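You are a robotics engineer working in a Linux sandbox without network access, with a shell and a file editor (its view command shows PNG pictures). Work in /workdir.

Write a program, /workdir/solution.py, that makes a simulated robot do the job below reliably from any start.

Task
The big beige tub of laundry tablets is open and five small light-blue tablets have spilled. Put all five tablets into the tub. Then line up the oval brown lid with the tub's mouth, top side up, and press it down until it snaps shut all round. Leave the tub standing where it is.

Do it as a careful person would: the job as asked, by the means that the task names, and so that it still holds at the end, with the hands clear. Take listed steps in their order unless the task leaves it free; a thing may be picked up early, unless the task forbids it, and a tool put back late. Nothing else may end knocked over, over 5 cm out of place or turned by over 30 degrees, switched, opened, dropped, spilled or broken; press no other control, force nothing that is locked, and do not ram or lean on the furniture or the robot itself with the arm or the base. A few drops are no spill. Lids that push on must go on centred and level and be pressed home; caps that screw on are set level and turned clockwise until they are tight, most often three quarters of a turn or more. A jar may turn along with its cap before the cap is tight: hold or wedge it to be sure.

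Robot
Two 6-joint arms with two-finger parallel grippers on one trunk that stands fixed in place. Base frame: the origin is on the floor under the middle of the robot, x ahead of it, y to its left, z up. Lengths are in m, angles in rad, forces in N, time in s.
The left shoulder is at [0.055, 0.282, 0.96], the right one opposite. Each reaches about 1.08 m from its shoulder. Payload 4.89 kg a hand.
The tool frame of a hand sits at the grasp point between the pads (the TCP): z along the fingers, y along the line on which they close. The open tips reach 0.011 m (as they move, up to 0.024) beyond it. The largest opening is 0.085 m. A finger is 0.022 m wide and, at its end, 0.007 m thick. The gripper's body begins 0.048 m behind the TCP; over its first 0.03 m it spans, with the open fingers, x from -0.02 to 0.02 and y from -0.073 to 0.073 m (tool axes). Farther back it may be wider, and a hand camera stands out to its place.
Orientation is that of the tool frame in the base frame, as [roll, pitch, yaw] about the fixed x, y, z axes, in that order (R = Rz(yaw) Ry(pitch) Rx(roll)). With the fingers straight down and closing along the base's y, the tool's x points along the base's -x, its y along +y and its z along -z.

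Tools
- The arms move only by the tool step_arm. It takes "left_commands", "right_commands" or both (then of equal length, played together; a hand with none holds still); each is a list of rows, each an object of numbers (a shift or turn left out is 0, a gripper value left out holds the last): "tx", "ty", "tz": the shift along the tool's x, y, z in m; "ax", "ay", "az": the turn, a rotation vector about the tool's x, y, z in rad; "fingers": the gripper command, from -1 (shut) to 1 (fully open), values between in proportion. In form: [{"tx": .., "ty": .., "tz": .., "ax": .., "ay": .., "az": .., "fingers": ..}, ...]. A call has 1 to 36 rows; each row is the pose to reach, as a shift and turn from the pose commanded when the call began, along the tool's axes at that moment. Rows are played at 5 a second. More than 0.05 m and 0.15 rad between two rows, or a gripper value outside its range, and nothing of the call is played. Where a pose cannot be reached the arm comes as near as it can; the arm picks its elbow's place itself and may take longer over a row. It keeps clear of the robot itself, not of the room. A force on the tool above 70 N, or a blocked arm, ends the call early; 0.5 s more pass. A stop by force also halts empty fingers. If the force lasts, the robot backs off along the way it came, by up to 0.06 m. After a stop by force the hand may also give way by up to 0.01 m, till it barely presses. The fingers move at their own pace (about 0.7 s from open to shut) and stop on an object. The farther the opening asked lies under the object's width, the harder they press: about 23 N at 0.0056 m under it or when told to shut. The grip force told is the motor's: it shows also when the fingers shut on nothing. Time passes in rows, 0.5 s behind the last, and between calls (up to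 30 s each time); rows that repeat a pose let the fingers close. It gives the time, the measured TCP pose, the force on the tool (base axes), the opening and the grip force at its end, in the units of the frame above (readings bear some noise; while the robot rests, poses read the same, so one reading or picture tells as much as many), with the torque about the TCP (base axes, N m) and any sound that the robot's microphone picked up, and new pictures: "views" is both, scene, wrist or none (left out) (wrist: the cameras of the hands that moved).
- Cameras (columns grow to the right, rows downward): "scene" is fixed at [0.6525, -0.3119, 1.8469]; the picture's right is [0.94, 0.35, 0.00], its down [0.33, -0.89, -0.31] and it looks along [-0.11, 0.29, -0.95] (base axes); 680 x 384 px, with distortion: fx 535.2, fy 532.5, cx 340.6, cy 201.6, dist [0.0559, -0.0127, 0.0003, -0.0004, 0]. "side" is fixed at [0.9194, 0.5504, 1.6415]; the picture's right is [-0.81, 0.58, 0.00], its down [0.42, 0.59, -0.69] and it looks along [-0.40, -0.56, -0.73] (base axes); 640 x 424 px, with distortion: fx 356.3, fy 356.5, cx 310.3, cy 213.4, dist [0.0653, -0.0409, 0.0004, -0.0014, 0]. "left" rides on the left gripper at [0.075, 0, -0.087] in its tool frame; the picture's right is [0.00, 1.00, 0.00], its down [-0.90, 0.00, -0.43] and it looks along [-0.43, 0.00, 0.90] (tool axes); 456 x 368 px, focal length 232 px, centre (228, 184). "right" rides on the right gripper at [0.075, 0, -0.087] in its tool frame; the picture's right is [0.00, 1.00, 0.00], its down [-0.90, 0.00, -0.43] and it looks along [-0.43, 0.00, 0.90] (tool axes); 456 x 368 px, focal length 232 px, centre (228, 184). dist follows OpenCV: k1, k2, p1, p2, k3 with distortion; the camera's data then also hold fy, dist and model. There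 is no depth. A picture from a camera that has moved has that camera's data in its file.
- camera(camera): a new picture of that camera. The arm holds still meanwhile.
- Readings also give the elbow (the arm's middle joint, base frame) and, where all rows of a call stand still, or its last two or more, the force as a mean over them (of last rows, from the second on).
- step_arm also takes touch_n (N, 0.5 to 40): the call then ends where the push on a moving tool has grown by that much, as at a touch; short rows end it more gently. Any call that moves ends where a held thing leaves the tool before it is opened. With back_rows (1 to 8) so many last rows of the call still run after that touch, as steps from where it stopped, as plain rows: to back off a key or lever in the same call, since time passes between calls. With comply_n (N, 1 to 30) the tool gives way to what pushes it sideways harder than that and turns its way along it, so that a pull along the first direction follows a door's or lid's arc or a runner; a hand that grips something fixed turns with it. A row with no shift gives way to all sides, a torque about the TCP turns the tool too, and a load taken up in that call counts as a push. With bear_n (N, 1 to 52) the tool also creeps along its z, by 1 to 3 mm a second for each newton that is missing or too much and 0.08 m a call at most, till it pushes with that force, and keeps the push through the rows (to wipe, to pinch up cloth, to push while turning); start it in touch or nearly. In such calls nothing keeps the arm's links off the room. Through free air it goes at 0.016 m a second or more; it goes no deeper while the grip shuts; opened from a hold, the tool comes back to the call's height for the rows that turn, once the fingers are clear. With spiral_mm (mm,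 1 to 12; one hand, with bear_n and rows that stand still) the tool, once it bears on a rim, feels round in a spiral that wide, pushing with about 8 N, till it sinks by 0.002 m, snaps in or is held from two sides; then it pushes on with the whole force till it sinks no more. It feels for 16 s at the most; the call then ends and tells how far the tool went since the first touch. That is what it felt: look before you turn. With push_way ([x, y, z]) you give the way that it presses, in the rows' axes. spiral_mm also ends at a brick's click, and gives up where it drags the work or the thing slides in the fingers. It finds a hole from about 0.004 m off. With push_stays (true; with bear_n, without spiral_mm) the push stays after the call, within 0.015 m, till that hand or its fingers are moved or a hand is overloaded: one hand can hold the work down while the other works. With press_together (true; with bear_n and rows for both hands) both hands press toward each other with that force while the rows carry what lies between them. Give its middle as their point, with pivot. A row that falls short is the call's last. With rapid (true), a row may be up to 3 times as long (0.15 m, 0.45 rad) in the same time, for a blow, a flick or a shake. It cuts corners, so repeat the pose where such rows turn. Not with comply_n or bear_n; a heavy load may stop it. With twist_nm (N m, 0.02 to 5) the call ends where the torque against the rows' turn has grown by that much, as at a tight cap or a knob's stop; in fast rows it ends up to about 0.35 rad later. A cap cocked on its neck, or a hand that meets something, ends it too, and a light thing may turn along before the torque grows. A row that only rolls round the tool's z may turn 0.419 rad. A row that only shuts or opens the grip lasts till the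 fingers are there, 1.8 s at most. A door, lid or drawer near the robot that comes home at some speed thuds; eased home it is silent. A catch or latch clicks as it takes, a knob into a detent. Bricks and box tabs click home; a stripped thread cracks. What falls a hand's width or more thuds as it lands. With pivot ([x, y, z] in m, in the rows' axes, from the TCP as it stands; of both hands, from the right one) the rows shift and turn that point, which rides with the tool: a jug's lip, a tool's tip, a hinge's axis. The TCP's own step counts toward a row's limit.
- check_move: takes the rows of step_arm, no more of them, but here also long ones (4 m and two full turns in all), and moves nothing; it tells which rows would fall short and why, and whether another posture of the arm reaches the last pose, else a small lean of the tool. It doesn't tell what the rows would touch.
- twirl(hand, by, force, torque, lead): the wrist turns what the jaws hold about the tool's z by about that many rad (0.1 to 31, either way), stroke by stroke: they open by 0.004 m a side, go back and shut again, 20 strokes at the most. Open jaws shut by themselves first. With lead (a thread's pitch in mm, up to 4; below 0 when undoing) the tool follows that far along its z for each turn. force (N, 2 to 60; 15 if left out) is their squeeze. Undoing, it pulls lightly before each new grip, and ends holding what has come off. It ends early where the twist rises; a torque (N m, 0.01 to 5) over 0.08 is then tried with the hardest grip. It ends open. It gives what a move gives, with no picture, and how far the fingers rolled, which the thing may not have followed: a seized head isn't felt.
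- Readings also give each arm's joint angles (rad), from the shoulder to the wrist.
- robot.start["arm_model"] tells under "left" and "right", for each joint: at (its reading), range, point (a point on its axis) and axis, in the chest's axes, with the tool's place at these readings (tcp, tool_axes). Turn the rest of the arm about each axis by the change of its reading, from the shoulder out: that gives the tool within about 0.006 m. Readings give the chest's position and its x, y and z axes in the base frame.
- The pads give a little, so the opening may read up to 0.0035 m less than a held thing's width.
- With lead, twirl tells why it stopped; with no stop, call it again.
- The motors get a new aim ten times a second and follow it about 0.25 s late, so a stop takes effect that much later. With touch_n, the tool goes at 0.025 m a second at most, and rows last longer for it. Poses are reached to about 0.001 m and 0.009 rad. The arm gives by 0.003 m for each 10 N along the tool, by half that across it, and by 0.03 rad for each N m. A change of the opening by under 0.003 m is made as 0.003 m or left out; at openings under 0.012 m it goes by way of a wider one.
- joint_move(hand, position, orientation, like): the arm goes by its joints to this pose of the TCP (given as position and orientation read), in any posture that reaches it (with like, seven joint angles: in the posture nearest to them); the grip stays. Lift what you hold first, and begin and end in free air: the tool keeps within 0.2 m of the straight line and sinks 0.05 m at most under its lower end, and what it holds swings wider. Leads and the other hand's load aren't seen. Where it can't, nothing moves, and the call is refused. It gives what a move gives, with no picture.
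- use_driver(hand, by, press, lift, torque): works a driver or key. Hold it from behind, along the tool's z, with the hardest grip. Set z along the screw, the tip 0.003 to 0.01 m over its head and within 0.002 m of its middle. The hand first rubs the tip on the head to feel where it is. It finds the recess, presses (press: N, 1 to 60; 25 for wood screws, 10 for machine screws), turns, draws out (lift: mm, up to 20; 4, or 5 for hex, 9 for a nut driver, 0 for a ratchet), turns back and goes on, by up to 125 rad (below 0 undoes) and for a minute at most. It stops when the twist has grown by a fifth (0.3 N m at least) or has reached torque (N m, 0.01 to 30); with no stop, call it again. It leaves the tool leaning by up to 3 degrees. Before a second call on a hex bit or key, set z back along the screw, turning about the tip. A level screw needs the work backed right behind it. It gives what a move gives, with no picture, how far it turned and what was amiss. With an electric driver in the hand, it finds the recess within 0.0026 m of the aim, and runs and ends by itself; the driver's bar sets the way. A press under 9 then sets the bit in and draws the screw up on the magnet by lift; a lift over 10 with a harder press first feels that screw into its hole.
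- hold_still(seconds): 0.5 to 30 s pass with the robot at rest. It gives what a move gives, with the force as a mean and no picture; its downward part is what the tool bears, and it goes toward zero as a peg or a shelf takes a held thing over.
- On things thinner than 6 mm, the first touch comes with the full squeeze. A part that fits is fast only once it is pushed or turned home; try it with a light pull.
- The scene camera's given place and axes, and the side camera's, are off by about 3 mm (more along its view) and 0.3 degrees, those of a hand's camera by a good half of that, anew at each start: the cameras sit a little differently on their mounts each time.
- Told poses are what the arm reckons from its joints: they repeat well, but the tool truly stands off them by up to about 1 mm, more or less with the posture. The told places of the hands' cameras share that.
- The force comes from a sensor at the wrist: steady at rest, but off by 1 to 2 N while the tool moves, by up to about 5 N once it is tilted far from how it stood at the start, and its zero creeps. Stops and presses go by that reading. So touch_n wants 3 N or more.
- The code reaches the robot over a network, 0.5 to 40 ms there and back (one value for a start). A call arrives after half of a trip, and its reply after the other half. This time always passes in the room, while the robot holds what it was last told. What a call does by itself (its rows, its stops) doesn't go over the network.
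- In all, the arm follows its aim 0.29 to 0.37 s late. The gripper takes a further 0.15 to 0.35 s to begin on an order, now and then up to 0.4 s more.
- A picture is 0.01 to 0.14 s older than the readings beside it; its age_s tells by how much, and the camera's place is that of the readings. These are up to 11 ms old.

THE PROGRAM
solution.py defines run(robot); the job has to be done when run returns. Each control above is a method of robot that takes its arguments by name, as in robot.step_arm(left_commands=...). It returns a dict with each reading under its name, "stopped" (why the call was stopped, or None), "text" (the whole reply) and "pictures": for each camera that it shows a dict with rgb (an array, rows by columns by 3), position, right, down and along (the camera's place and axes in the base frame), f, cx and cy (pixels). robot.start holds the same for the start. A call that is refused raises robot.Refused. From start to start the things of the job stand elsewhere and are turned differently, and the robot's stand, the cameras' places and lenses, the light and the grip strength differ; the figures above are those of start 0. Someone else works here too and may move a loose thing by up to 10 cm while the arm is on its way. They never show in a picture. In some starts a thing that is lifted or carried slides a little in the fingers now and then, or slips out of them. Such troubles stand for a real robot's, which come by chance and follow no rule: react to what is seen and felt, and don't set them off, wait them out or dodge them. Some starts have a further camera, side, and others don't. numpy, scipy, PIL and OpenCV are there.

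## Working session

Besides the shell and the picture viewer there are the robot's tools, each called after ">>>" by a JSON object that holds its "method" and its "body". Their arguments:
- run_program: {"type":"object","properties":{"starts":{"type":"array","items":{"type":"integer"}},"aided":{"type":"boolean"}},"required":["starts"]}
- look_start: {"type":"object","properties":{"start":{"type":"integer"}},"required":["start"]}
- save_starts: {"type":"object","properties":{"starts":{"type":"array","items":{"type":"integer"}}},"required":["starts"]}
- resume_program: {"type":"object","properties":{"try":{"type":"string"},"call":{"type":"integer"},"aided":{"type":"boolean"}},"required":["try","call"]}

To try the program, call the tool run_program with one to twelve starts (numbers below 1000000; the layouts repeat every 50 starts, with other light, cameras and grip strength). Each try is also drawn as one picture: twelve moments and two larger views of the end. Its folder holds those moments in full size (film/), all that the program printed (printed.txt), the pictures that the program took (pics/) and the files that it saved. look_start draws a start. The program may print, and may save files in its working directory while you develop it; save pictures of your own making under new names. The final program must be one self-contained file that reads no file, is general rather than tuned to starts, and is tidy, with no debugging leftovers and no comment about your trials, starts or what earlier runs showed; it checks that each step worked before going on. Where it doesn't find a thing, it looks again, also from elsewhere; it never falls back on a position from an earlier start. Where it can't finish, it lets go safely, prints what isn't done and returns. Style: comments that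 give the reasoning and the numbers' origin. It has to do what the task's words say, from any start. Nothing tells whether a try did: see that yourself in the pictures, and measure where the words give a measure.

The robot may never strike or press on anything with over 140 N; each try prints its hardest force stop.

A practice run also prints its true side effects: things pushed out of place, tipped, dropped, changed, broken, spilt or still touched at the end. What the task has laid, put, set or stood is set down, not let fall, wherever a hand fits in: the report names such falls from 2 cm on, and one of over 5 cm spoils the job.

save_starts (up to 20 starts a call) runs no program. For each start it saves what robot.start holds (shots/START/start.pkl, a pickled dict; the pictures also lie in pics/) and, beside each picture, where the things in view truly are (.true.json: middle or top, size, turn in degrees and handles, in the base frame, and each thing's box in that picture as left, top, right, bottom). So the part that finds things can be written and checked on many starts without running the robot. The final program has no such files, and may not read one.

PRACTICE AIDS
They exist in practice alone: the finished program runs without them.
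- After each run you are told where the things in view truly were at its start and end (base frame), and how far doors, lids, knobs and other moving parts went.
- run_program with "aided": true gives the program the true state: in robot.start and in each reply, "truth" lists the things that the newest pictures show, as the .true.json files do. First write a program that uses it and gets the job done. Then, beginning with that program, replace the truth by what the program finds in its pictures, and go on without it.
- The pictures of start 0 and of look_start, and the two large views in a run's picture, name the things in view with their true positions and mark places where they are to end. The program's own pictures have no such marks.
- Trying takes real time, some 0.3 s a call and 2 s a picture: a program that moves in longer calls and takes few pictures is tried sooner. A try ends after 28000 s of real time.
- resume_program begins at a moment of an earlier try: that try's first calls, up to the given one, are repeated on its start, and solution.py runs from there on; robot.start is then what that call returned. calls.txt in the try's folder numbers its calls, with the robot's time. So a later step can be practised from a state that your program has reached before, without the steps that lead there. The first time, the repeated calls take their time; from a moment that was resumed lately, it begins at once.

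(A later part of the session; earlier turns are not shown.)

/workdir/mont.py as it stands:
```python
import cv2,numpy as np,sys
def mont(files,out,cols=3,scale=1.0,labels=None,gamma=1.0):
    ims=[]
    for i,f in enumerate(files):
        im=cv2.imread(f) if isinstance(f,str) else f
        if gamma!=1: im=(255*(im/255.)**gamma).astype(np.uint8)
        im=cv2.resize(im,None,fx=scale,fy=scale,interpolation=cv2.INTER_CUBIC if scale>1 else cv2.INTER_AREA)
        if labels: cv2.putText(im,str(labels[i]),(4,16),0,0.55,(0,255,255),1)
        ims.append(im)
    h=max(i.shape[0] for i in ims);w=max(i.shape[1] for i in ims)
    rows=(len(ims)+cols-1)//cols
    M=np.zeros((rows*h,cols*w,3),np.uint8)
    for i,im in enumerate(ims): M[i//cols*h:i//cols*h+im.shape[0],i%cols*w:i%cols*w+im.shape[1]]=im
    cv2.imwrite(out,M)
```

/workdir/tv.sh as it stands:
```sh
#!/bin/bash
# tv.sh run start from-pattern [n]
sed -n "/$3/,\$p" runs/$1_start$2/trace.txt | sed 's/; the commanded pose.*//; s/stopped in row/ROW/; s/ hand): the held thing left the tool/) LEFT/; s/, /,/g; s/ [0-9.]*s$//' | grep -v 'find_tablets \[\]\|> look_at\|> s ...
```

```bash
cd /workdir && python chk.py 028; echo == 100; grep -E '^>|fit_mouth|tablet_grasp|follow_print' runs/028_start100/trace.txt | grep -v has_snapped | cut -c1-130 | uniq | head -120
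```

```text
100 snap 25.2 lid-mouth mm [0.1 1.5 0.2] yaw 0.1 score 1.00 0.96 tilt 0.5 | end [ 1.1  1.6 -1. ] 0.0 1.00 0.5 | side 1 lays 3 presses 4 recover 1 search 0
103 snap 21.6 lid-mouth mm [-0.1  0.5  0.2] yaw -0.1 score 0.99 0.97 tilt 0.1 | end [ 0.2  0.5 -0.8] -0.2 0.99 0.2 | side 0 lays 1 presses 3 recover 0 search 0
109 snap 21.1 lid-mouth mm [-0.4 -0.3  0.7] yaw -0.2 score 0.99 0.97 tilt 0.2 | end [ 0.   0.3 -0.8] -0.2 0.99 0.5 | side 0 lays 1 presses 3 recover 1 search 0
111 snap 29.2 lid-mouth mm [0.3 0.1 1.2] yaw 0.2 score 0.99 0.86 tilt 0.0 | end [ 0.2 -0.2  0.2] 0.1 0.99 0.0 | side 0 lays 2 presses 3 recover 1 search 0
131 snap 23.4 lid-mouth mm [0.6 0.8 1.2] yaw 0.1 score 1.00 0.99 tilt 0.4 | end [ 0.9  0.4 -0.1] 0.2 1.00 0.0 | side 0 lays 1 presses 3 recover 1 search 0
137 snap 20.7 lid-mouth mm [-0.1  0.9  0.2] yaw -0.1 score 1.00 0.88 tilt 0.7 | end [ 0.   1.2 -0.9] -0.1 1.00 0.3 | side 1 lays 1 presses 3 recover 1 search 0
208 snap 22.0 lid-mouth mm [0.6 0.8 2.2] yaw 0.1 score 0.98 0.78 tilt 1.1 | end [1.1 0.2 1.2] 0.1 0.98 1.4 | side 1 lays 2 presses 3 recover 1 search 0
212 snap 22.5 lid-mouth mm [-0.4 -0.3  1.1] yaw 0.1 score 0.99 0.91 tilt 0.5 | end [ 0.  -0.5  0.2] 0.0 0.99 0.2 | side 0 lays 3 presses 3 recover 1 search 0
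235 snap 17.6 lid-mouth mm [-0.2  0.6  0.6] yaw 0.0 score 0.99 0.97 tilt 0.1 | end [ 0.3  1.1 -0.7] 0.1 0.99 0.7 | side 0 lays 1 presses 3 recover 2 search 0
314 snap 25.1 lid-mouth mm [0.5 0.7 1.1] yaw 0.0 score 0.99 0.96 tilt 0.3 | end [ 0.5  1.3 -0.2] 0.0 0.99 0.3 | side 1 lays 1 presses 3 recover 2 search 0
421 snap 17.2 lid-mouth mm [0.5 0.2 0.4] yaw 0.0 score 1.00 0.80 tilt 0.1 | end [ 0.2  0.3 -0.4] 0.0 1.00 0.2 | side 0 lays 1 presses 3 recover 0 search 0
529 snap 22.7 lid-mouth mm [ 0.2  0.6 -0.2] yaw 0.1 score 0.99 0.75 tilt 0.3 | end [ 0.7  1.  -1.4] 0.1 0.99 0.7 | side 1 lays 1 presses 3 recover 0 search 0
== 100
> find_room
    fit_mouth O([0.6213, -0.0227, 0.9781] y90.8 s0.89 t0.0) 0.0s
    fit_mouth O([0.6213, -0.0227, 0.9781] y90.8 s0.88 t0.0) 0.0s
> note_things
> gather_tablets
    tablet_grasp G(left m0.019 [0.82, 0.267, 0.792, 1.117, 0.0, 0.0] o0.052 w0.028) 0.1s
> take_tablet
    tablet_grasp G(left m0.023 [0.817, 0.264, 0.792, 1.152, 0.0, 0.0] o0.052 w0.028) 0.1s
> recover the fingers missed a tablet
> let_go
> survey
> note_things
    fit_mouth O([0.6213, -0.0226, 0.9781] y90.8 s0.88 t0.0) 0.0s
    fit_mouth O([0.6214, -0.0227, 0.9781] y90.8 s0.88 t0.0) 0.0s
    tablet_grasp G(left m0.019 [0.671, 0.279, 0.792, -1.501, 0.0, -0.0] o0.052 w0.028) 0.0s
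> take_tablet
    tablet_grasp G(left m0.023 [0.671, 0.277, 0.792, -1.536, 0.0, -0.0] o0.052 w0.028) 0.0s
> put_in_tub
    fit_mouth O([0.6213, -0.0233, 0.9782] y91.1 s0.76 t0.0) 0.0s
    tablet_grasp G(left m0.018 [0.772, 0.185, 0.795, 1.082, -0.141, -0.265] o0.052 w0.028) 0.1s
> take_tablet
    tablet_grasp G(left m0.020 [0.77, 0.183, 0.795, 1.082, -0.141, -0.265] o0.052 w0.028) 0.1s
> put_in_tub
    fit_mouth O([0.6216, -0.0236, 0.9783] y91.5 s0.79 t0.0) 0.0s
    tablet_grasp G(left m0.021 [0.697, 0.198, 0.792, -0.559, 0.0, -0.0] o0.052 w0.028) 0.1s
> take_tablet
    tablet_grasp G(left m0.023 [0.696, 0.198, 0.792, -0.559, 0.0, -0.0] o0.052 w0.028) 0.1s
> put_in_tub
    fit_mouth O([0.6217, -0.0236, 0.9785] y91.7 s0.79 t0.0) 0.0s
    tablet_grasp G(left m0.017 [0.833, 0.054, 0.793, -0.838, 0.1, -0.111] o0.062 w0.038) 0.1s
> take_tablet
    tablet_grasp G(left m0.019 [0.835, 0.052, 0.793, -0.838, 0.1, -0.111] o0.062 w0.038) 0.1s
> put_in_tub
    fit_mouth O([0.6218, -0.0235, 0.9786] y91.5 s0.74 t0.0) 0.0s
    tablet_grasp G(left m0.021 [0.634, 0.158, 0.792, -1.361, 0.0, -0.0] o0.052 w0.028) 0.1s
> take_tablet
    tablet_grasp G(left m0.023 [0.634, 0.155, 0.792, -1.361, 0.0, -0.0] o0.052 w0.028) 0.1s
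> put_in_tub
    fit_mouth O([0.6216, -0.0236, 0.9787] y91.8 s0.75 t0.0) 0.0s
> survey
> note_things
    fit_mouth O([0.6218, -0.0231, 0.978] y90.7 s0.88 t0.0) 0.0s
    fit_mouth O([0.6218, -0.0231, 0.9781] y90.7 s0.88 t0.0) 0.0s
> close_tub
> carry_lid
> measure_mouth right
> look_at right
    fit_mouth O([0.6216, -0.0227, 0.9784] y91.0 s0.96 t0.0) 0.0s
    fit_mouth O([0.6216, -0.0226, 0.9779] y90.8 s0.97 t0.0) 0.0s
> measure_lid right
> look_at right
> pinch_lid
> lay_lid
> see_lid
    follow_print O([0.6244, -0.0215, 1.001] y90.0 s0.96 t0.3) 0.2s
> see_lid
    follow_print O([0.6216, -0.023, 0.9842] y91.0 s0.96 t0.6) 0.2s
> lid_lies_true
> look_at right
> see_lid
    follow_print O([0.6209, -0.0234, 0.9765] y90.4 s1.00 t0.4) 0.2s
> press_lid
> lift_and_lay
> pinch_lid
> lay_lid
> see_lid
    follow_print O([0.6523, -0.2458, 0.7875] y90.0 s0.96 t0.7) 0.2s
> see_lid
    follow_print O([0.6515, -0.2471, 0.7709] y90.0 s0.96 t0.7) 0.2s
> carry_lid
> measure_mouth right
> look_at right
    fit_mouth O([0.6216, -0.0189, 0.9779] y90.9 s0.96 t0.0) 0.0s
    fit_mouth O([0.6215, -0.0188, 0.9778] y90.9 s0.96 t0.0) 0.0s
> measure_lid right
> look_at right
    follow_print O([0.6521, -0.2471, 0.7647] y90.4 s1.00 t0.3) 0.2s
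> pinch_lid
> lay_lid
> see_lid
    follow_print O([0.6223, -0.0168, 0.9998] y90.4 s0.97 t0.5) 0.2s
> see_lid
    follow_print O([0.6215, -0.0188, 0.9843] y90.5 s0.97 t0.5) 0.2s
> lid_lies_true
> look_at right
> see_lid
    follow_print O([0.6216, -0.0173, 0.978] y91.0 s1.00 t0.5) 0.2s
> press_lid
> lid_lies_true
> look_at right
> see_lid
    follow_print O([0.6226, -0.0172, 0.9768] y90.9 s1.00 t0.5) 0.2s
```

```bash
cd /workdir && echo == 137; grep -B14 -A32 '> recover' runs/028_start137/trace.txt | cut -c1-210; echo == 131;  grep -E '^> (take|put|recover)|fit_mouth|tablet_grasp' runs/028_start131/trace.txt | cut -c1-130 | uniq
```

```text
== 137
    find_tablets [T([0.886, 0.001] y86 h18 s0.79), T([0.59, 0.247] y-4 h18 s0.63), T([0.763, 0.256] y6 h18 s0.52), T([0.651, 0.232] y174 h18 s0.45), T([0.708, 0.298] y46 h18 s0.42)] 1.1s
    find_tablets [] 0.7s
    find_tablets [T([0.594, 0.243] y-8 h18 s0.50)] 0.9s
    find_tablets [T([0.881, 0.003] y90 h18 s0.74), T([0.65, 0.216] y22 h28 s0.46), T([0.586, 0.247] y0 h18 s0.33)] 1.0s
    find_lid O([0.702, -0.246, 0.766] y90.0 s0.91 t0.0) 0.4s
> gather_tablets
    tablet_grasp G(left m0.016 [0.708, 0.298, 0.791, -0.768, 0.0, -0.0] o0.062 w0.038) 0.1s
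> take_tablet
  #7 t11 l n2 [0.3999, 0.3998, 1.22] [0.0, -0.1, -0.1] F [0.0, -0.4, 0.6] w 0.0624 0.2 
  #8 t14 l n14 [0.7079, 0.2985, 0.8615] [-43.9, 0.1, 0.3] F [-0.5, -0.4, 0.1] w 0.0624 0.0 
  #9 pic left
    find_tablets [T([0.706, 0.293] y40 h18 s0.68), T([0.651, 0.225] y352 h28 s0.67), T([0.591, 0.242] y170 h18 s0.63), T([0.76, 0.253] y-4 h18 s0.54)] 1.4s
    tablet_grasp G(left m0.020 [0.706, 0.293, 0.791, -0.873, 0.0, -0.0] o0.062 w0.038) 0.1s
  #10 t19 l n9 [0.7068, 0.2937, 0.8009] [-49.9, -0.2, -0.3] F [-0.2, 0.3, 1.3] w 0.0624 0.0 stopped in row 9 (left hand): the force on the tool changed by as much as was asked; the commanded pose now li
> recover stopped in row 9 (left hand): the force on the tool changed by as much as was asked
> let_go
  #11 t21 l n6 [0.7065, 0.2939, 0.8568] [-49.9, -0.1, -0.2] F [0.2, -0.3, -0.6] w 0.0624 0.1 
> survey
  #12 t25 l n14 [0.4003, 0.3994, 1.2205] [0.1, -0.1, -0.1] F [-0.4, -0.2, -0.8] w 0.0624 0.2 
  #13 t27 l n2 [0.4003, 0.3994, 1.2206] [0.2, -0.1, -0.1] F [-0.2, -0.4, -0.9] w 0.0853 0.0 
  #14 pic scene
  #15 pic right
  #16 pic left
  #17 pic side
> note_things
    find_tablets [T([0.886, 0.001] y86 h18 s0.80), T([0.59, 0.247] y0 h18 s0.62), T([0.763, 0.256] y4 h18 s0.53), T([0.651, 0.233] y174 h18 s0.48), T([0.681, 0.284] y46 h18 s0.44)] 1.0s
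    find_tablets [] 0.5s
    find_tablets [T([0.594, 0.244] y-8 h18 s0.48)] 0.8s
    find_tablets [T([0.881, 0.003] y90 h18 s0.74), T([0.654, 0.218] y20 h28 s0.46), T([0.586, 0.247] y0 h18 s0.33)] 0.9s
    find_lid O([0.702, -0.246, 0.766] y90.0 s0.91 t0.0) 0.3s
    fit_mouth O([0.7354, 0.0034, 0.978] y123.6 s0.62 t0.0) 0.0s
    fit_mouth O([0.7354, 0.0034, 0.978] y123.7 s0.61 t0.0) 0.0s
    find_tub O([0.7354, 0.0034, 0.978] y123.7 s0.61 t0.0) 0.3s
    tablet_grasp G(left m0.019 [0.681, 0.284, 0.792, 0.803, 0.0, 0.0] o0.052 w0.028) 0.1s
> take_tablet
  #18 t33 l n2 [0.4003, 0.3994, 1.2206] [0.2, -0.1, -0.1] F [-0.2, -0.2, -0.8] w 0.0524 0.1 
  #19 t36 l n13 [0.6812, 0.2847, 0.8624] [45.8, -0.2, 0.2] F [-0.4, 0.4, -0.3] w 0.0524 0.1 
  #20 pic left
    find_tablets [T([0.652, 0.231] y172 h18 s0.85), T([0.592, 0.244] y-2 h18 s0.84), T([0.681, 0.281] y44 h18 s0.77)] 1.4s
    tablet_grasp G(left m0.023 [0.681, 0.281, 0.792, 0.768, 0.0, 0.0] o0.052 w0.028) 0.1s
  #21 t41 l n7 [0.681, 0.2807, 0.7923] [44.1, 0.3, -0.2] F [-0.2, -0.5, -0.7] w 0.0524 0.1 
  #22 t43 l n2 [0.681, 0.2806, 0.7923] [44.1, 0.3, -0.2] F [-0.2, -0.5, -0.6] w 0.0281 35.1 
  #23 t45 l n8 [0.6809, 0.2816, 0.8688] [44.1, -0.1, 0.3] F [-0.6, -0.1, -1.2] w 0.0281 35.2 
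> put_in_tub
  #24 t49 l n13 [0.7341, 0.0037, 1.039] [33.3, -0.0, -0.3] F [-0.5, -0.2, -0.5] w 0.0281 35.1 
  #25 pic left
    fit_mouth O([0.7351, 0.0031, 0.9778] y123.6 s0.70 t0.0) 0.0s
== 131
    fit_mouth O([0.7514, 0.034, 0.978] y93.3 s1.00 t0.0) 0.0s
    tablet_grasp G(left m0.020 [0.602, 0.287, 0.792, -0.105, 0.0, -0.0] o0.052 w0.028) 0.1s
> take_tablet
    tablet_grasp G(left m0.023 [0.602, 0.278, 0.792, -0.175, 0.0, -0.0] o0.052 w0.028) 0.1s
> put_in_tub
    fit_mouth O([0.7512, 0.0283, 0.978] y93.1 s0.85 t0.0) 0.0s
    tablet_grasp G(left m0.021 [0.683, 0.246, 0.792, 0.942, 0.0, 0.0] o0.052 w0.028) 0.1s
> take_tablet
    tablet_grasp G(left m0.023 [0.681, 0.237, 0.792, 0.977, 0.0, 0.0] o0.052 w0.028) 0.1s
> put_in_tub
    fit_mouth O([0.7516, 0.0283, 0.978] y93.3 s0.84 t0.0) 0.0s
    tablet_grasp G(left m0.021 [0.636, 0.173, 0.792, -0.768, 0.0, -0.0] o0.052 w0.028) 0.1s
> take_tablet
    tablet_grasp G(left m0.023 [0.637, 0.172, 0.792, -0.768, 0.0, -0.0] o0.052 w0.028) 0.1s
> put_in_tub
    fit_mouth O([0.7514, 0.0283, 0.978] y93.3 s0.84 t0.0) 0.0s
    tablet_grasp G(left m0.021 [0.773, 0.212, 0.792, -1.571, -0.0, -0.0] o0.052 w0.028) 0.1s
> take_tablet
    tablet_grasp G(left m0.023 [0.774, 0.204, 0.792, -1.71, -0.0, -0.0] o0.052 w0.028) 0.1s
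> put_in_tub
    fit_mouth O([0.7507, 0.0261, 0.978] y93.0 s0.85 t0.0) 0.0s
    tablet_grasp G(left m-0.001 [0.877, 0.052, 0.793, -2.623, 0.053, 0.047] o0.062 w0.038) 1.6s
> take_tablet
    tablet_grasp G(left m0.000 [0.875, 0.042, 0.792, -2.619, 0.058, 0.043] o0.062 w0.038) 1.6s
> recover the tablet slipped out of the fingers
    fit_mouth O([0.7453, 0.0329, 0.978] y92.6 s1.00 t0.0) 0.0s
    tablet_grasp G(left m-0.004 [0.874, 0.047, 0.792, -2.673, 0.057, 0.043] o0.062 w0.038) 2.1s
> take_tablet
    tablet_grasp G(left m0.003 [0.875, 0.039, 0.793, -2.59, 0.048, 0.072] o0.062 w0.038) 2.1s
> put_in_tub
    fit_mouth O([0.7447, 0.0251, 0.9779] y92.6 s0.81 t0.0) 0.0s
    fit_mouth O([0.7453, 0.0329, 0.978] y92.7 s1.00 t0.0) 0.0s
    fit_mouth O([0.7453, 0.0329, 0.978] y92.6 s1.00 t0.0) 0.0s
    fit_mouth O([0.7434, 0.0238, 0.9775] y92.4 s0.90 t0.0) 0.0s
    fit_mouth O([0.7434, 0.0239, 0.9766] y92.4 s0.99 t0.0) 0.0s
```

```bash
cd /workdir && ./tv.sh 028 100 '> carry_lid' 150 190 | grep -v -E 'has_snapped|look_at|see_lid' | head -112
```

```text
> carry_lid
    lid_carry [right,0,O([0.6216,-0.0236,0.9787] y91.8 s0.75 t0.0),0]
> measure_mouth right
  #80 t186 r n14 [0.6205,0.0074,1.0554] [91.9,0.1,-0.2] F [-0.3,0.1,0.0] w 0.0852 0.1 
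  #81 pic right
    fit_mouth O([0.6216,-0.0227,0.9784] y91.0 s0.96 t0.0)
    fit_mouth O([0.6216,-0.0226,0.9779] y90.8 s0.97 t0.0)
> measure_lid right
  #82 t190 r n14 [0.6507,-0.2179,0.8515] [90.0,0.0,0.3] F [-0.2,0.6,-0.1] w 0.0852 0.0 
  #83 pic right
    find_lid O([0.652,-0.245,0.766] y90.0 s0.88 t0.0)
    fit_lid O([0.6515,-0.2469,0.7649] y90.0 s0.86 t0.0)
> pinch_lid
  #84 t192 r n4 [0.6516,-0.1792,0.8076] [90.0,-0.2,-0.1] F [-0.6,-0.6,-0.2] w 0.0852 0.1 
  #85 t194 r n4 [0.651,-0.1796,0.7802] [90.0,0.1,-0.3] F [-0.4,0.5,0.1] w 0.0852 0.1 
  #86 t195 r n4 [0.652,-0.1871,0.78] [90.0,0.1,-0.3] F [-0.1,0.9,-0.1] w 0.0852 0.2 
  #87 t196 r n2 [0.651,-0.1879,0.7798] [90.0,0.0,0.4] F [-0.3,0.7,0.0] w 0.0852 0.0 
  #88 t197 r n2 [0.6511,-0.1877,0.7798] [90.0,-0.3,0.0] F [0.2,0.7,-0.1] w 0.0852 0.0 
  #89 t198 r n2 [0.651,-0.1875,0.7802] [90.0,-0.3,0.0] F [-0.4,0.0,0.2] w 0.08 17.9 
  #90 t200 r n2 [0.651,-0.1875,0.7802] [90.0,-0.3,0.0] F [-0.4,0.5,-0.5] w 0.0852 0.1 
  #91 t201 r n3 [0.6516,-0.1905,0.7801] [90.0,0.4,0.1] F [-0.6,0.6,0.0] w 0.0852 0.2 
  #92 t203 r n2 [0.6515,-0.1906,0.7804] [90.0,0.4,0.1] F [-0.5,0.2,0.1] w 0.0828 19.0 
  #93 t204 r n2 [0.6515,-0.1906,0.7805] [90.4,0.4,0.1] F [-1.0,0.0,0.5] w 0.0823 32.6 
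  #94 t206 r n6 [0.6515,-0.1908,0.8044] [89.9,0.1,-0.2] F [0.0,0.1,-0.9] w 0.0823 32.6 
> lay_lid
  #95 t211 r n19 [0.6222,0.0366,1.0166] [90.7,-0.3,-0.0] F [0.3,0.2,-0.5] w 0.0823 32.9 
  #96 pic right
    follow_print O([0.6244,-0.0215,1.001] y90.0 s0.96 t0.3)
  #97 t213 r n6 [0.6187,0.0351,1.0] [91.7,-0.4,0.1] F [-0.4,0.6,-0.1] w 0.0823 33.0 
  #98 pic right
    follow_print O([0.6216,-0.023,0.9842] y91.0 s0.96 t0.6)
  #99 t214 r n3 [0.6193,0.0362,0.9947] [91.7,-0.3,-0.6] F [-0.2,0.5,0.4] w 0.0823 33.0 
  #100 t215 r n2 [0.6188,0.0354,0.9946] [91.2,-0.3,-0.6] F [-0.4,0.3,0.0] w 0.0823 33.0 
  #101 t217 r n2 [0.6188,0.0354,0.9946] [91.2,-0.3,-0.6] F [-0.5,0.3,0.4] w 0.0852 0.0 
  #102 t219 r n7 [0.6179,0.0438,1.0202] [91.7,-0.3,-0.6] F [-0.2,0.5,-0.4] w 0.0852 0.0 
> lid_lies_true
  #103 t220 r n4 [0.6215,0.0081,1.0547] [90.7,-0.2,0.2] F [0.0,0.7,-0.6] w 0.0852 0.1 
  #104 pic right
    follow_print O([0.6209,-0.0234,0.9765] y90.4 s1.00 t0.4)
> press_lid
  #105 t222 r n2 [0.6215,0.0083,1.0547] [90.7,-0.2,0.1] F [-0.2,0.7,-0.5] w 0.0 27.2 
  #106 t224 r n4 [0.6221,-0.0227,1.0366] [90.7,0.2,-0.1] F [-0.3,0.8,0.1] w 0.0 27.3 
  #107 t225 r n4 [0.6223,-0.0224,1.0221] [90.7,0.2,-0.1] F [-0.5,0.5,1.2] w 0.0 27.1 
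  #108 t226 r n2 [0.6223,-0.0224,1.022] [90.7,0.3,0.0] F [-1.3,0.0,8.3] w 0.0 24.0 
  #109 t227 r n2 [0.6224,-0.0224,1.022] [90.7,0.4,0.0] F [-2.5,-0.6,16.4] w 0.0 23.2 
  #110 t228 r n2 [0.6222,-0.0225,1.0219] [90.7,0.6,0.1] F [-1.4,0.8,24.1] w 0.0 23.6 
  #111 t229 r n2 [0.6224,-0.0224,1.0219] [90.7,0.7,0.0] F [-3.6,-1.5,32.3] w 0.0 24.1 
  #112 t230 r n2 [0.6223,-0.0225,1.0218] [90.7,0.9,0.1] F [-2.9,-0.1,39.6] w 0.0 24.2 
  #113 t231 r n2 [0.6222,-0.0224,1.0218] [90.7,1.2,0.1] F [-2.1,-1.9,47.0] w 0.0 23.4 
  #114 t232 r n2 [0.6223,-0.0223,1.0217] [90.7,1.3,0.1] F [-3.3,-2.5,54.8] w 0.0 23.4 
  #115 t233 r n2 [0.6224,-0.0222,1.0217] [90.7,1.5,0.1] F [-4.3,-3.3,62.4] w 0.0 24.2 
  #116 t236 r n14 [0.6224,-0.0223,1.0508] [90.7,0.2,-0.1] F [-0.4,0.1,-0.4] w 0.0 27.2 
> lift_and_lay
> pinch_lid
  #117 t238 r n2 [0.6224,-0.0223,1.0508] [90.7,0.1,-0.1] F [-0.2,0.1,-0.7] w 0.0852 0.0 
  #118 t240 r n6 [0.621,0.0442,1.0201] [90.7,0.1,-0.1] F [-0.4,0.1,0.0] w 0.0852 0.1 
  #119 t242 r n4 [0.6206,0.0437,0.9926] [90.2,-0.3,0.2] F [-0.5,0.3,0.3] w 0.0852 0.1 
  #120 t243 r n4 [0.6201,0.036,0.9919] [90.2,0.1,-0.1] F [-0.3,0.4,-0.4] w 0.0852 0.1 
  #121 t245 r n2 [0.62,0.0359,0.9922] [90.7,0.1,-0.1] F [-0.3,0.4,-0.2] w 0.0811 19.0 
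  #122 t247 r n2 [0.6202,0.0359,0.9911] [90.7,0.1,-0.1] F [-0.1,0.6,-0.5] w 0.0852 0.1 
  #123 t248 r n2 [0.6203,0.0342,0.9922] [90.2,0.2,-0.1] F [-0.4,0.6,-0.3] w 0.0852 0.1 
  #124 t249 r n2 [0.6213,0.0338,0.9921] [90.2,-0.3,0.2] F [-0.3,0.6,0.1] w 0.0852 0.0 
  #125 t250 r n2 [0.62,0.0335,0.9924] [90.7,0.1,-0.1] F [0.1,0.5,-0.4] w 0.0852 0.2 
  #126 t251 r n2 [0.62,0.0335,0.9924] [90.2,0.1,-0.1] F [-0.1,0.5,-0.1] w 0.0852 0.0 
  #127 t252 r n2 [0.6202,0.0344,0.9927] [90.2,0.1,-0.2] F [0.2,0.8,2.2] w 0.0833 19.1 
  #128 t253 r n2 [0.6202,0.0343,0.9928] [90.2,0.1,-0.2] F [-0.1,0.6,2.8] w 0.0828 32.8 
  #129 t254 r n3 [0.6209,0.0326,1.0026] [90.7,0.0,0.6] F [0.2,0.1,-0.4] w 0.0828 32.4 
> lay_lid
  #130 t259 r n21 [0.651,-0.1882,0.8034] [89.8,-0.1,-0.3] F [-0.2,0.3,0.0] w 0.0828 33.3 
  #131 pic right
    follow_print O([0.6523,-0.2458,0.7875] y90.0 s0.96 t0.7)
  #132 t261 r n6 [0.6503,-0.189,0.7863] [89.8,0.0,-1.0] F [-0.5,0.1,-0.3] w 0.0828 33.2 
  #133 pic right
    follow_print O([0.6515,-0.2471,0.7709] y90.0 s0.96 t0.7)
  #134 t263 r n3 [0.6502,-0.189,0.782] [90.3,-0.1,-0.2] F [-0.4,0.4,0.1] w 0.0828 33.4 
  #135 t264 r n2 [0.6502,-0.189,0.7821] [90.3,-0.1,-0.2] F [-0.3,0.3,0.4] w 0.0852 0.1 
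  #136 t266 r n7 [0.65,-0.181,0.806] [89.8,-0.1,-0.2] F [-0.2,0.2,-0.7] w 0.0852 0.1 
> carry_lid
  #137 t270 r n16 [0.3973,-0.3565,1.2202] [-0.2,0.1,-0.3] F [0.0,0.5,-0.1] w 0.0852 0.0 
    lid_carry [right,0,O([0.6216,-0.0226,0.9779] y90.8 s0.97 t0.0),0]
> measure_mouth right
  #138 t273 r n14 [0.6215,0.0086,1.0546] [90.7,0.2,-0.1] F [-0.3,0.3,-0.3] w 0.0852 0.0 
  #139 pic right
    fit_mouth O([0.6216,-0.0189,0.9779] y90.9 s0.96 t0.0)
    fit_mouth O([0.6215,-0.0188,0.9778] y90.9 s0.96 t0.0)
> measure_lid right
  #140 t276 r n12 [0.6514,-0.2154,0.8512] [90.1,-0.3,0.1] F [-0.1,0.4,-0.2] w 0.0852 0.0 
  #141 pic right
    find_lid O([0.6525,-0.2459,0.766] y90.0 s0.86 t0.0)
    follow_print O([0.6521,-0.2471,0.7647] y90.4 s1.00 t0.3)
> pinch_lid
  #142 t278 r n4 [0.6519,-0.1797,0.8083] [90.5,0.1,-0.2] F [-0.3,0.3,0.0] w 0.0852 0.2 
  #143 t280 r n4 [0.6516,-0.1794,0.7801] [90.5,0.1,-0.2] F [-0.2,0.3,0.1] w 0.0852 0.1 
  #144 t281 r n4 [0.6516,-0.1875,0.78] [90.0,0.0,0.5] F [-0.2,0.9,-0.1] w 0.0852 0.0 
  #145 t282 r n2 [0.6515,-0.1875,0.7803] [90.0,0.0,0.5] F [-0.1,0.4,-0.5] w 0.0804 17.6 
  #146 t284 r n2 [0.6515,-0.1875,0.7802] [90.0,0.0,0.5] F [-0.2,0.7,-0.3] w 0.0852 0.1 
  #147 t285 r n3 [0.6519,-0.1906,0.7801] [90.5,0.1,-0.2] F [-0.2,0.3,0.3] w 0.0852 0.1 
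  #148 t286 r n2 [0.6519,-0.1906,0.7803] [90.5,0.2,-0.3] F [-1.2,0.3,4.4] w 0.0828 20.2 
  #149 t287 r n2 [0.6517,-0.1906,0.7804] [90.5,0.2,-0.3] F [-1.5,0.2,3.5] w 0.0828 33.1 
  #150 t289 r n6 [0.6519,-0.1908,0.8042] [90.5,-0.2,0.1] F [-0.3,0.5,-0.5] w 0.0828 32.5 
> lay_lid
  #151 t294 r n22 [0.6198,0.041,1.0159] [91.2,-0.1,-0.2] F [0.1,0.3,-0.6] w 0.0828 33.1 
  #152 pic right
    follow_print O([0.6223,-0.0168,0.9998] y90.4 s0.97 t0.5)
  #153 t296 r n5 [0.6192,0.0391,1.0004] [91.2,-0.1,-0.2] F [0.2,0.5,0.0] w 0.0828 32.5 
  #154 pic right
    follow_print O([0.6215,-0.0188,0.9843] y90.5 s0.97 t0.5)
  #155 t297 r n3 [0.6192,0.0395,0.9949] [91.8,0.1,-0.9] F [0.0,0.9,0.0] w 0.0828 32.7 
  #156 t299 r n2 [0.6186,0.0384,0.9949] [91.8,0.1,-0.9] F [-0.2,-0.1,0.5] w 0.0852 0.1 
  #157 t301 r n7 [0.6187,0.0475,1.0199] [91.8,0.1,-0.9] F [-0.2,0.2,-0.4] w 0.0852 0.0 
> lid_lies_true
  #158 t302 r n4 [0.6209,0.0123,1.0551] [90.8,-0.4,0.2] F [0.3,0.8,0.3] w 0.0852 0.1 
```

```bash
cd /workdir && grep -B22 -A30 '> recover' runs/028_start131/trace.txt | grep -v -E 'pic|find_' | cut -c1-200; ls runs/028_start131/film
```

```text
    tablet_grasp G(left m0.023 [0.774, 0.204, 0.792, -1.71, -0.0, -0.0] o0.052 w0.028) 0.1s
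  #42 t105 l n10 [0.7745, 0.2034, 0.7924] [-97.8, -0.1, 0.0] F [0.1, 0.3, -0.4] w 0.0522 0.1 
  #43 t106 l n2 [0.7745, 0.2035, 0.7925] [-97.8, -0.1, 0.0] F [0.1, 0.2, -0.2] w 0.028 36.3 
  #44 t109 l n8 [0.773, 0.2039, 0.8685] [-97.8, -0.1, 0.0] F [0.4, -0.1, -0.6] w 0.028 36.1 
> put_in_tub
  #45 t115 l n26 [0.7499, 0.0292, 1.0381] [-176.9, 0.3, -0.2] F [0.4, 0.5, 0.3] w 0.028 35.8 
    fit_mouth O([0.7507, 0.0261, 0.978] y93.0 s0.85 t0.0) 0.0s
  #47 t120 l n11 [0.7509, 0.0259, 0.9278] [-176.8, 0.3, -0.2] F [0.1, 0.1, 0.1] w 0.028 35.4 
  #48 t122 l n2 [0.7508, 0.0259, 0.9279] [-176.8, -0.1, 0.2] F [0.0, -0.4, 0.1] w 0.0399 0.0  heard: thud
  #49 t124 l n7 [0.7505, 0.0264, 1.0375] [-177.3, -0.0, 0.1] F [0.9, 0.3, -0.7] w 0.0399 0.0 
    tablet_grasp G(left m-0.001 [0.877, 0.052, 0.793, -2.623, 0.053, 0.047] o0.062 w0.038) 1.6s
> take_tablet
  #50 t128 l n2 [0.7504, 0.0264, 1.0376] [-177.3, -0.0, 0.1] F [0.9, 0.4, -0.4] w 0.0619 0.1 
  #51 t131 l n14 [0.8735, 0.048, 0.8625] [-150.1, 3.3, 2.5] F [0.4, 0.1, 0.3] w 0.0619 0.1 
    tablet_grasp G(left m0.000 [0.875, 0.042, 0.792, -2.619, 0.058, 0.043] o0.062 w0.038) 1.6s
  #53 t137 l n8 [0.8746, 0.0428, 0.7928] [-150.1, 3.1, 2.5] F [1.1, 0.3, 0.9] w 0.0619 0.0 
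  #54 t139 l n2 [0.8746, 0.0428, 0.7929] [-150.1, 3.1, 2.5] F [0.7, 0.3, 1.3] w 0.0381 35.8 
  #55 t140 l n8 [0.8724, 0.0397, 0.8468] [-150.1, 3.5, 2.5] F [0.4, 0.1, -0.2] w 0.0 21.6 stopped in row 6 (left hand): the held thing left the tool; the commanded pose is now the measured one
> recover the tablet slipped out of the fingers
> let_go
  #56 t142 l n6 [0.8693, 0.0376, 0.9025] [-150.1, 3.5, 2.5] F [0.2, -0.1, -0.1] w 0.0 20.9 
> survey
  #57 t150 l n32 [0.3992, 0.3998, 1.2189] [-0.1, 0.1, -0.1] F [0.6, 0.0, -0.5] w 0.0 21.4 
  #58 t152 l n2 [0.3992, 0.3998, 1.2194] [-0.1, -0.0, -0.1] F [0.1, 0.3, -0.3] w 0.0851 0.1 
> note_things
    fit_mouth O([0.7453, 0.0329, 0.978] y92.6 s1.00 t0.0) 0.0s
    fit_mouth O([0.7453, 0.0329, 0.978] y92.6 s1.00 t0.0) 0.0s
    tablet_grasp G(left m-0.004 [0.874, 0.047, 0.792, -2.673, 0.057, 0.043] o0.062 w0.038) 2.1s
> take_tablet
  #62 t158 l n2 [0.3992, 0.3998, 1.2194] [-0.1, -0.0, -0.1] F [0.0, 0.6, -0.1] w 0.0619 0.0 
  #63 t166 l n36 [0.8696, 0.0551, 0.8706] [-150.1, 3.2, 1.3] F [0.1, 0.6, 0.4] w 0.0619 0.0 
  #64 t168 l n3 [0.8702, 0.0443, 0.8626] [-153.6, 3.5, 2.5] F [0.7, 0.5, 0.4] w 0.0619 0.0 
    tablet_grasp G(left m0.003 [0.875, 0.039, 0.793, -2.59, 0.048, 0.072] o0.062 w0.038) 2.1s
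  #66 t174 l n9 [0.8751, 0.0395, 0.7934] [-148.1, 2.7, 4.1] F [-0.3, 0.1, 0.3] w 0.0619 0.1 
  #67 t177 l n2 [0.8751, 0.0395, 0.7935] [-148.1, 2.7, 4.1] F [0.2, -0.2, 0.7] w 0.0385 35.7 
  #68 t179 l n8 [0.8715, 0.0335, 0.8689] [-148.6, 2.7, 4.0] F [0.3, -0.1, -0.1] w 0.0385 35.3 
> put_in_tub
  #69 t187 l n24 [0.7506, 0.0254, 1.0387] [-176.7, -0.1, 0.1] F [0.1, 0.3, -0.9] w 0.0381 35.9 
00_0s.png
01_17s.png
02_36s.png
03_60s.png
04_76s.png
05_95s.png
06_131s.png
07_152s.png
08_187s.png
09_215s.png
10_252s.png
11_281s.png
```

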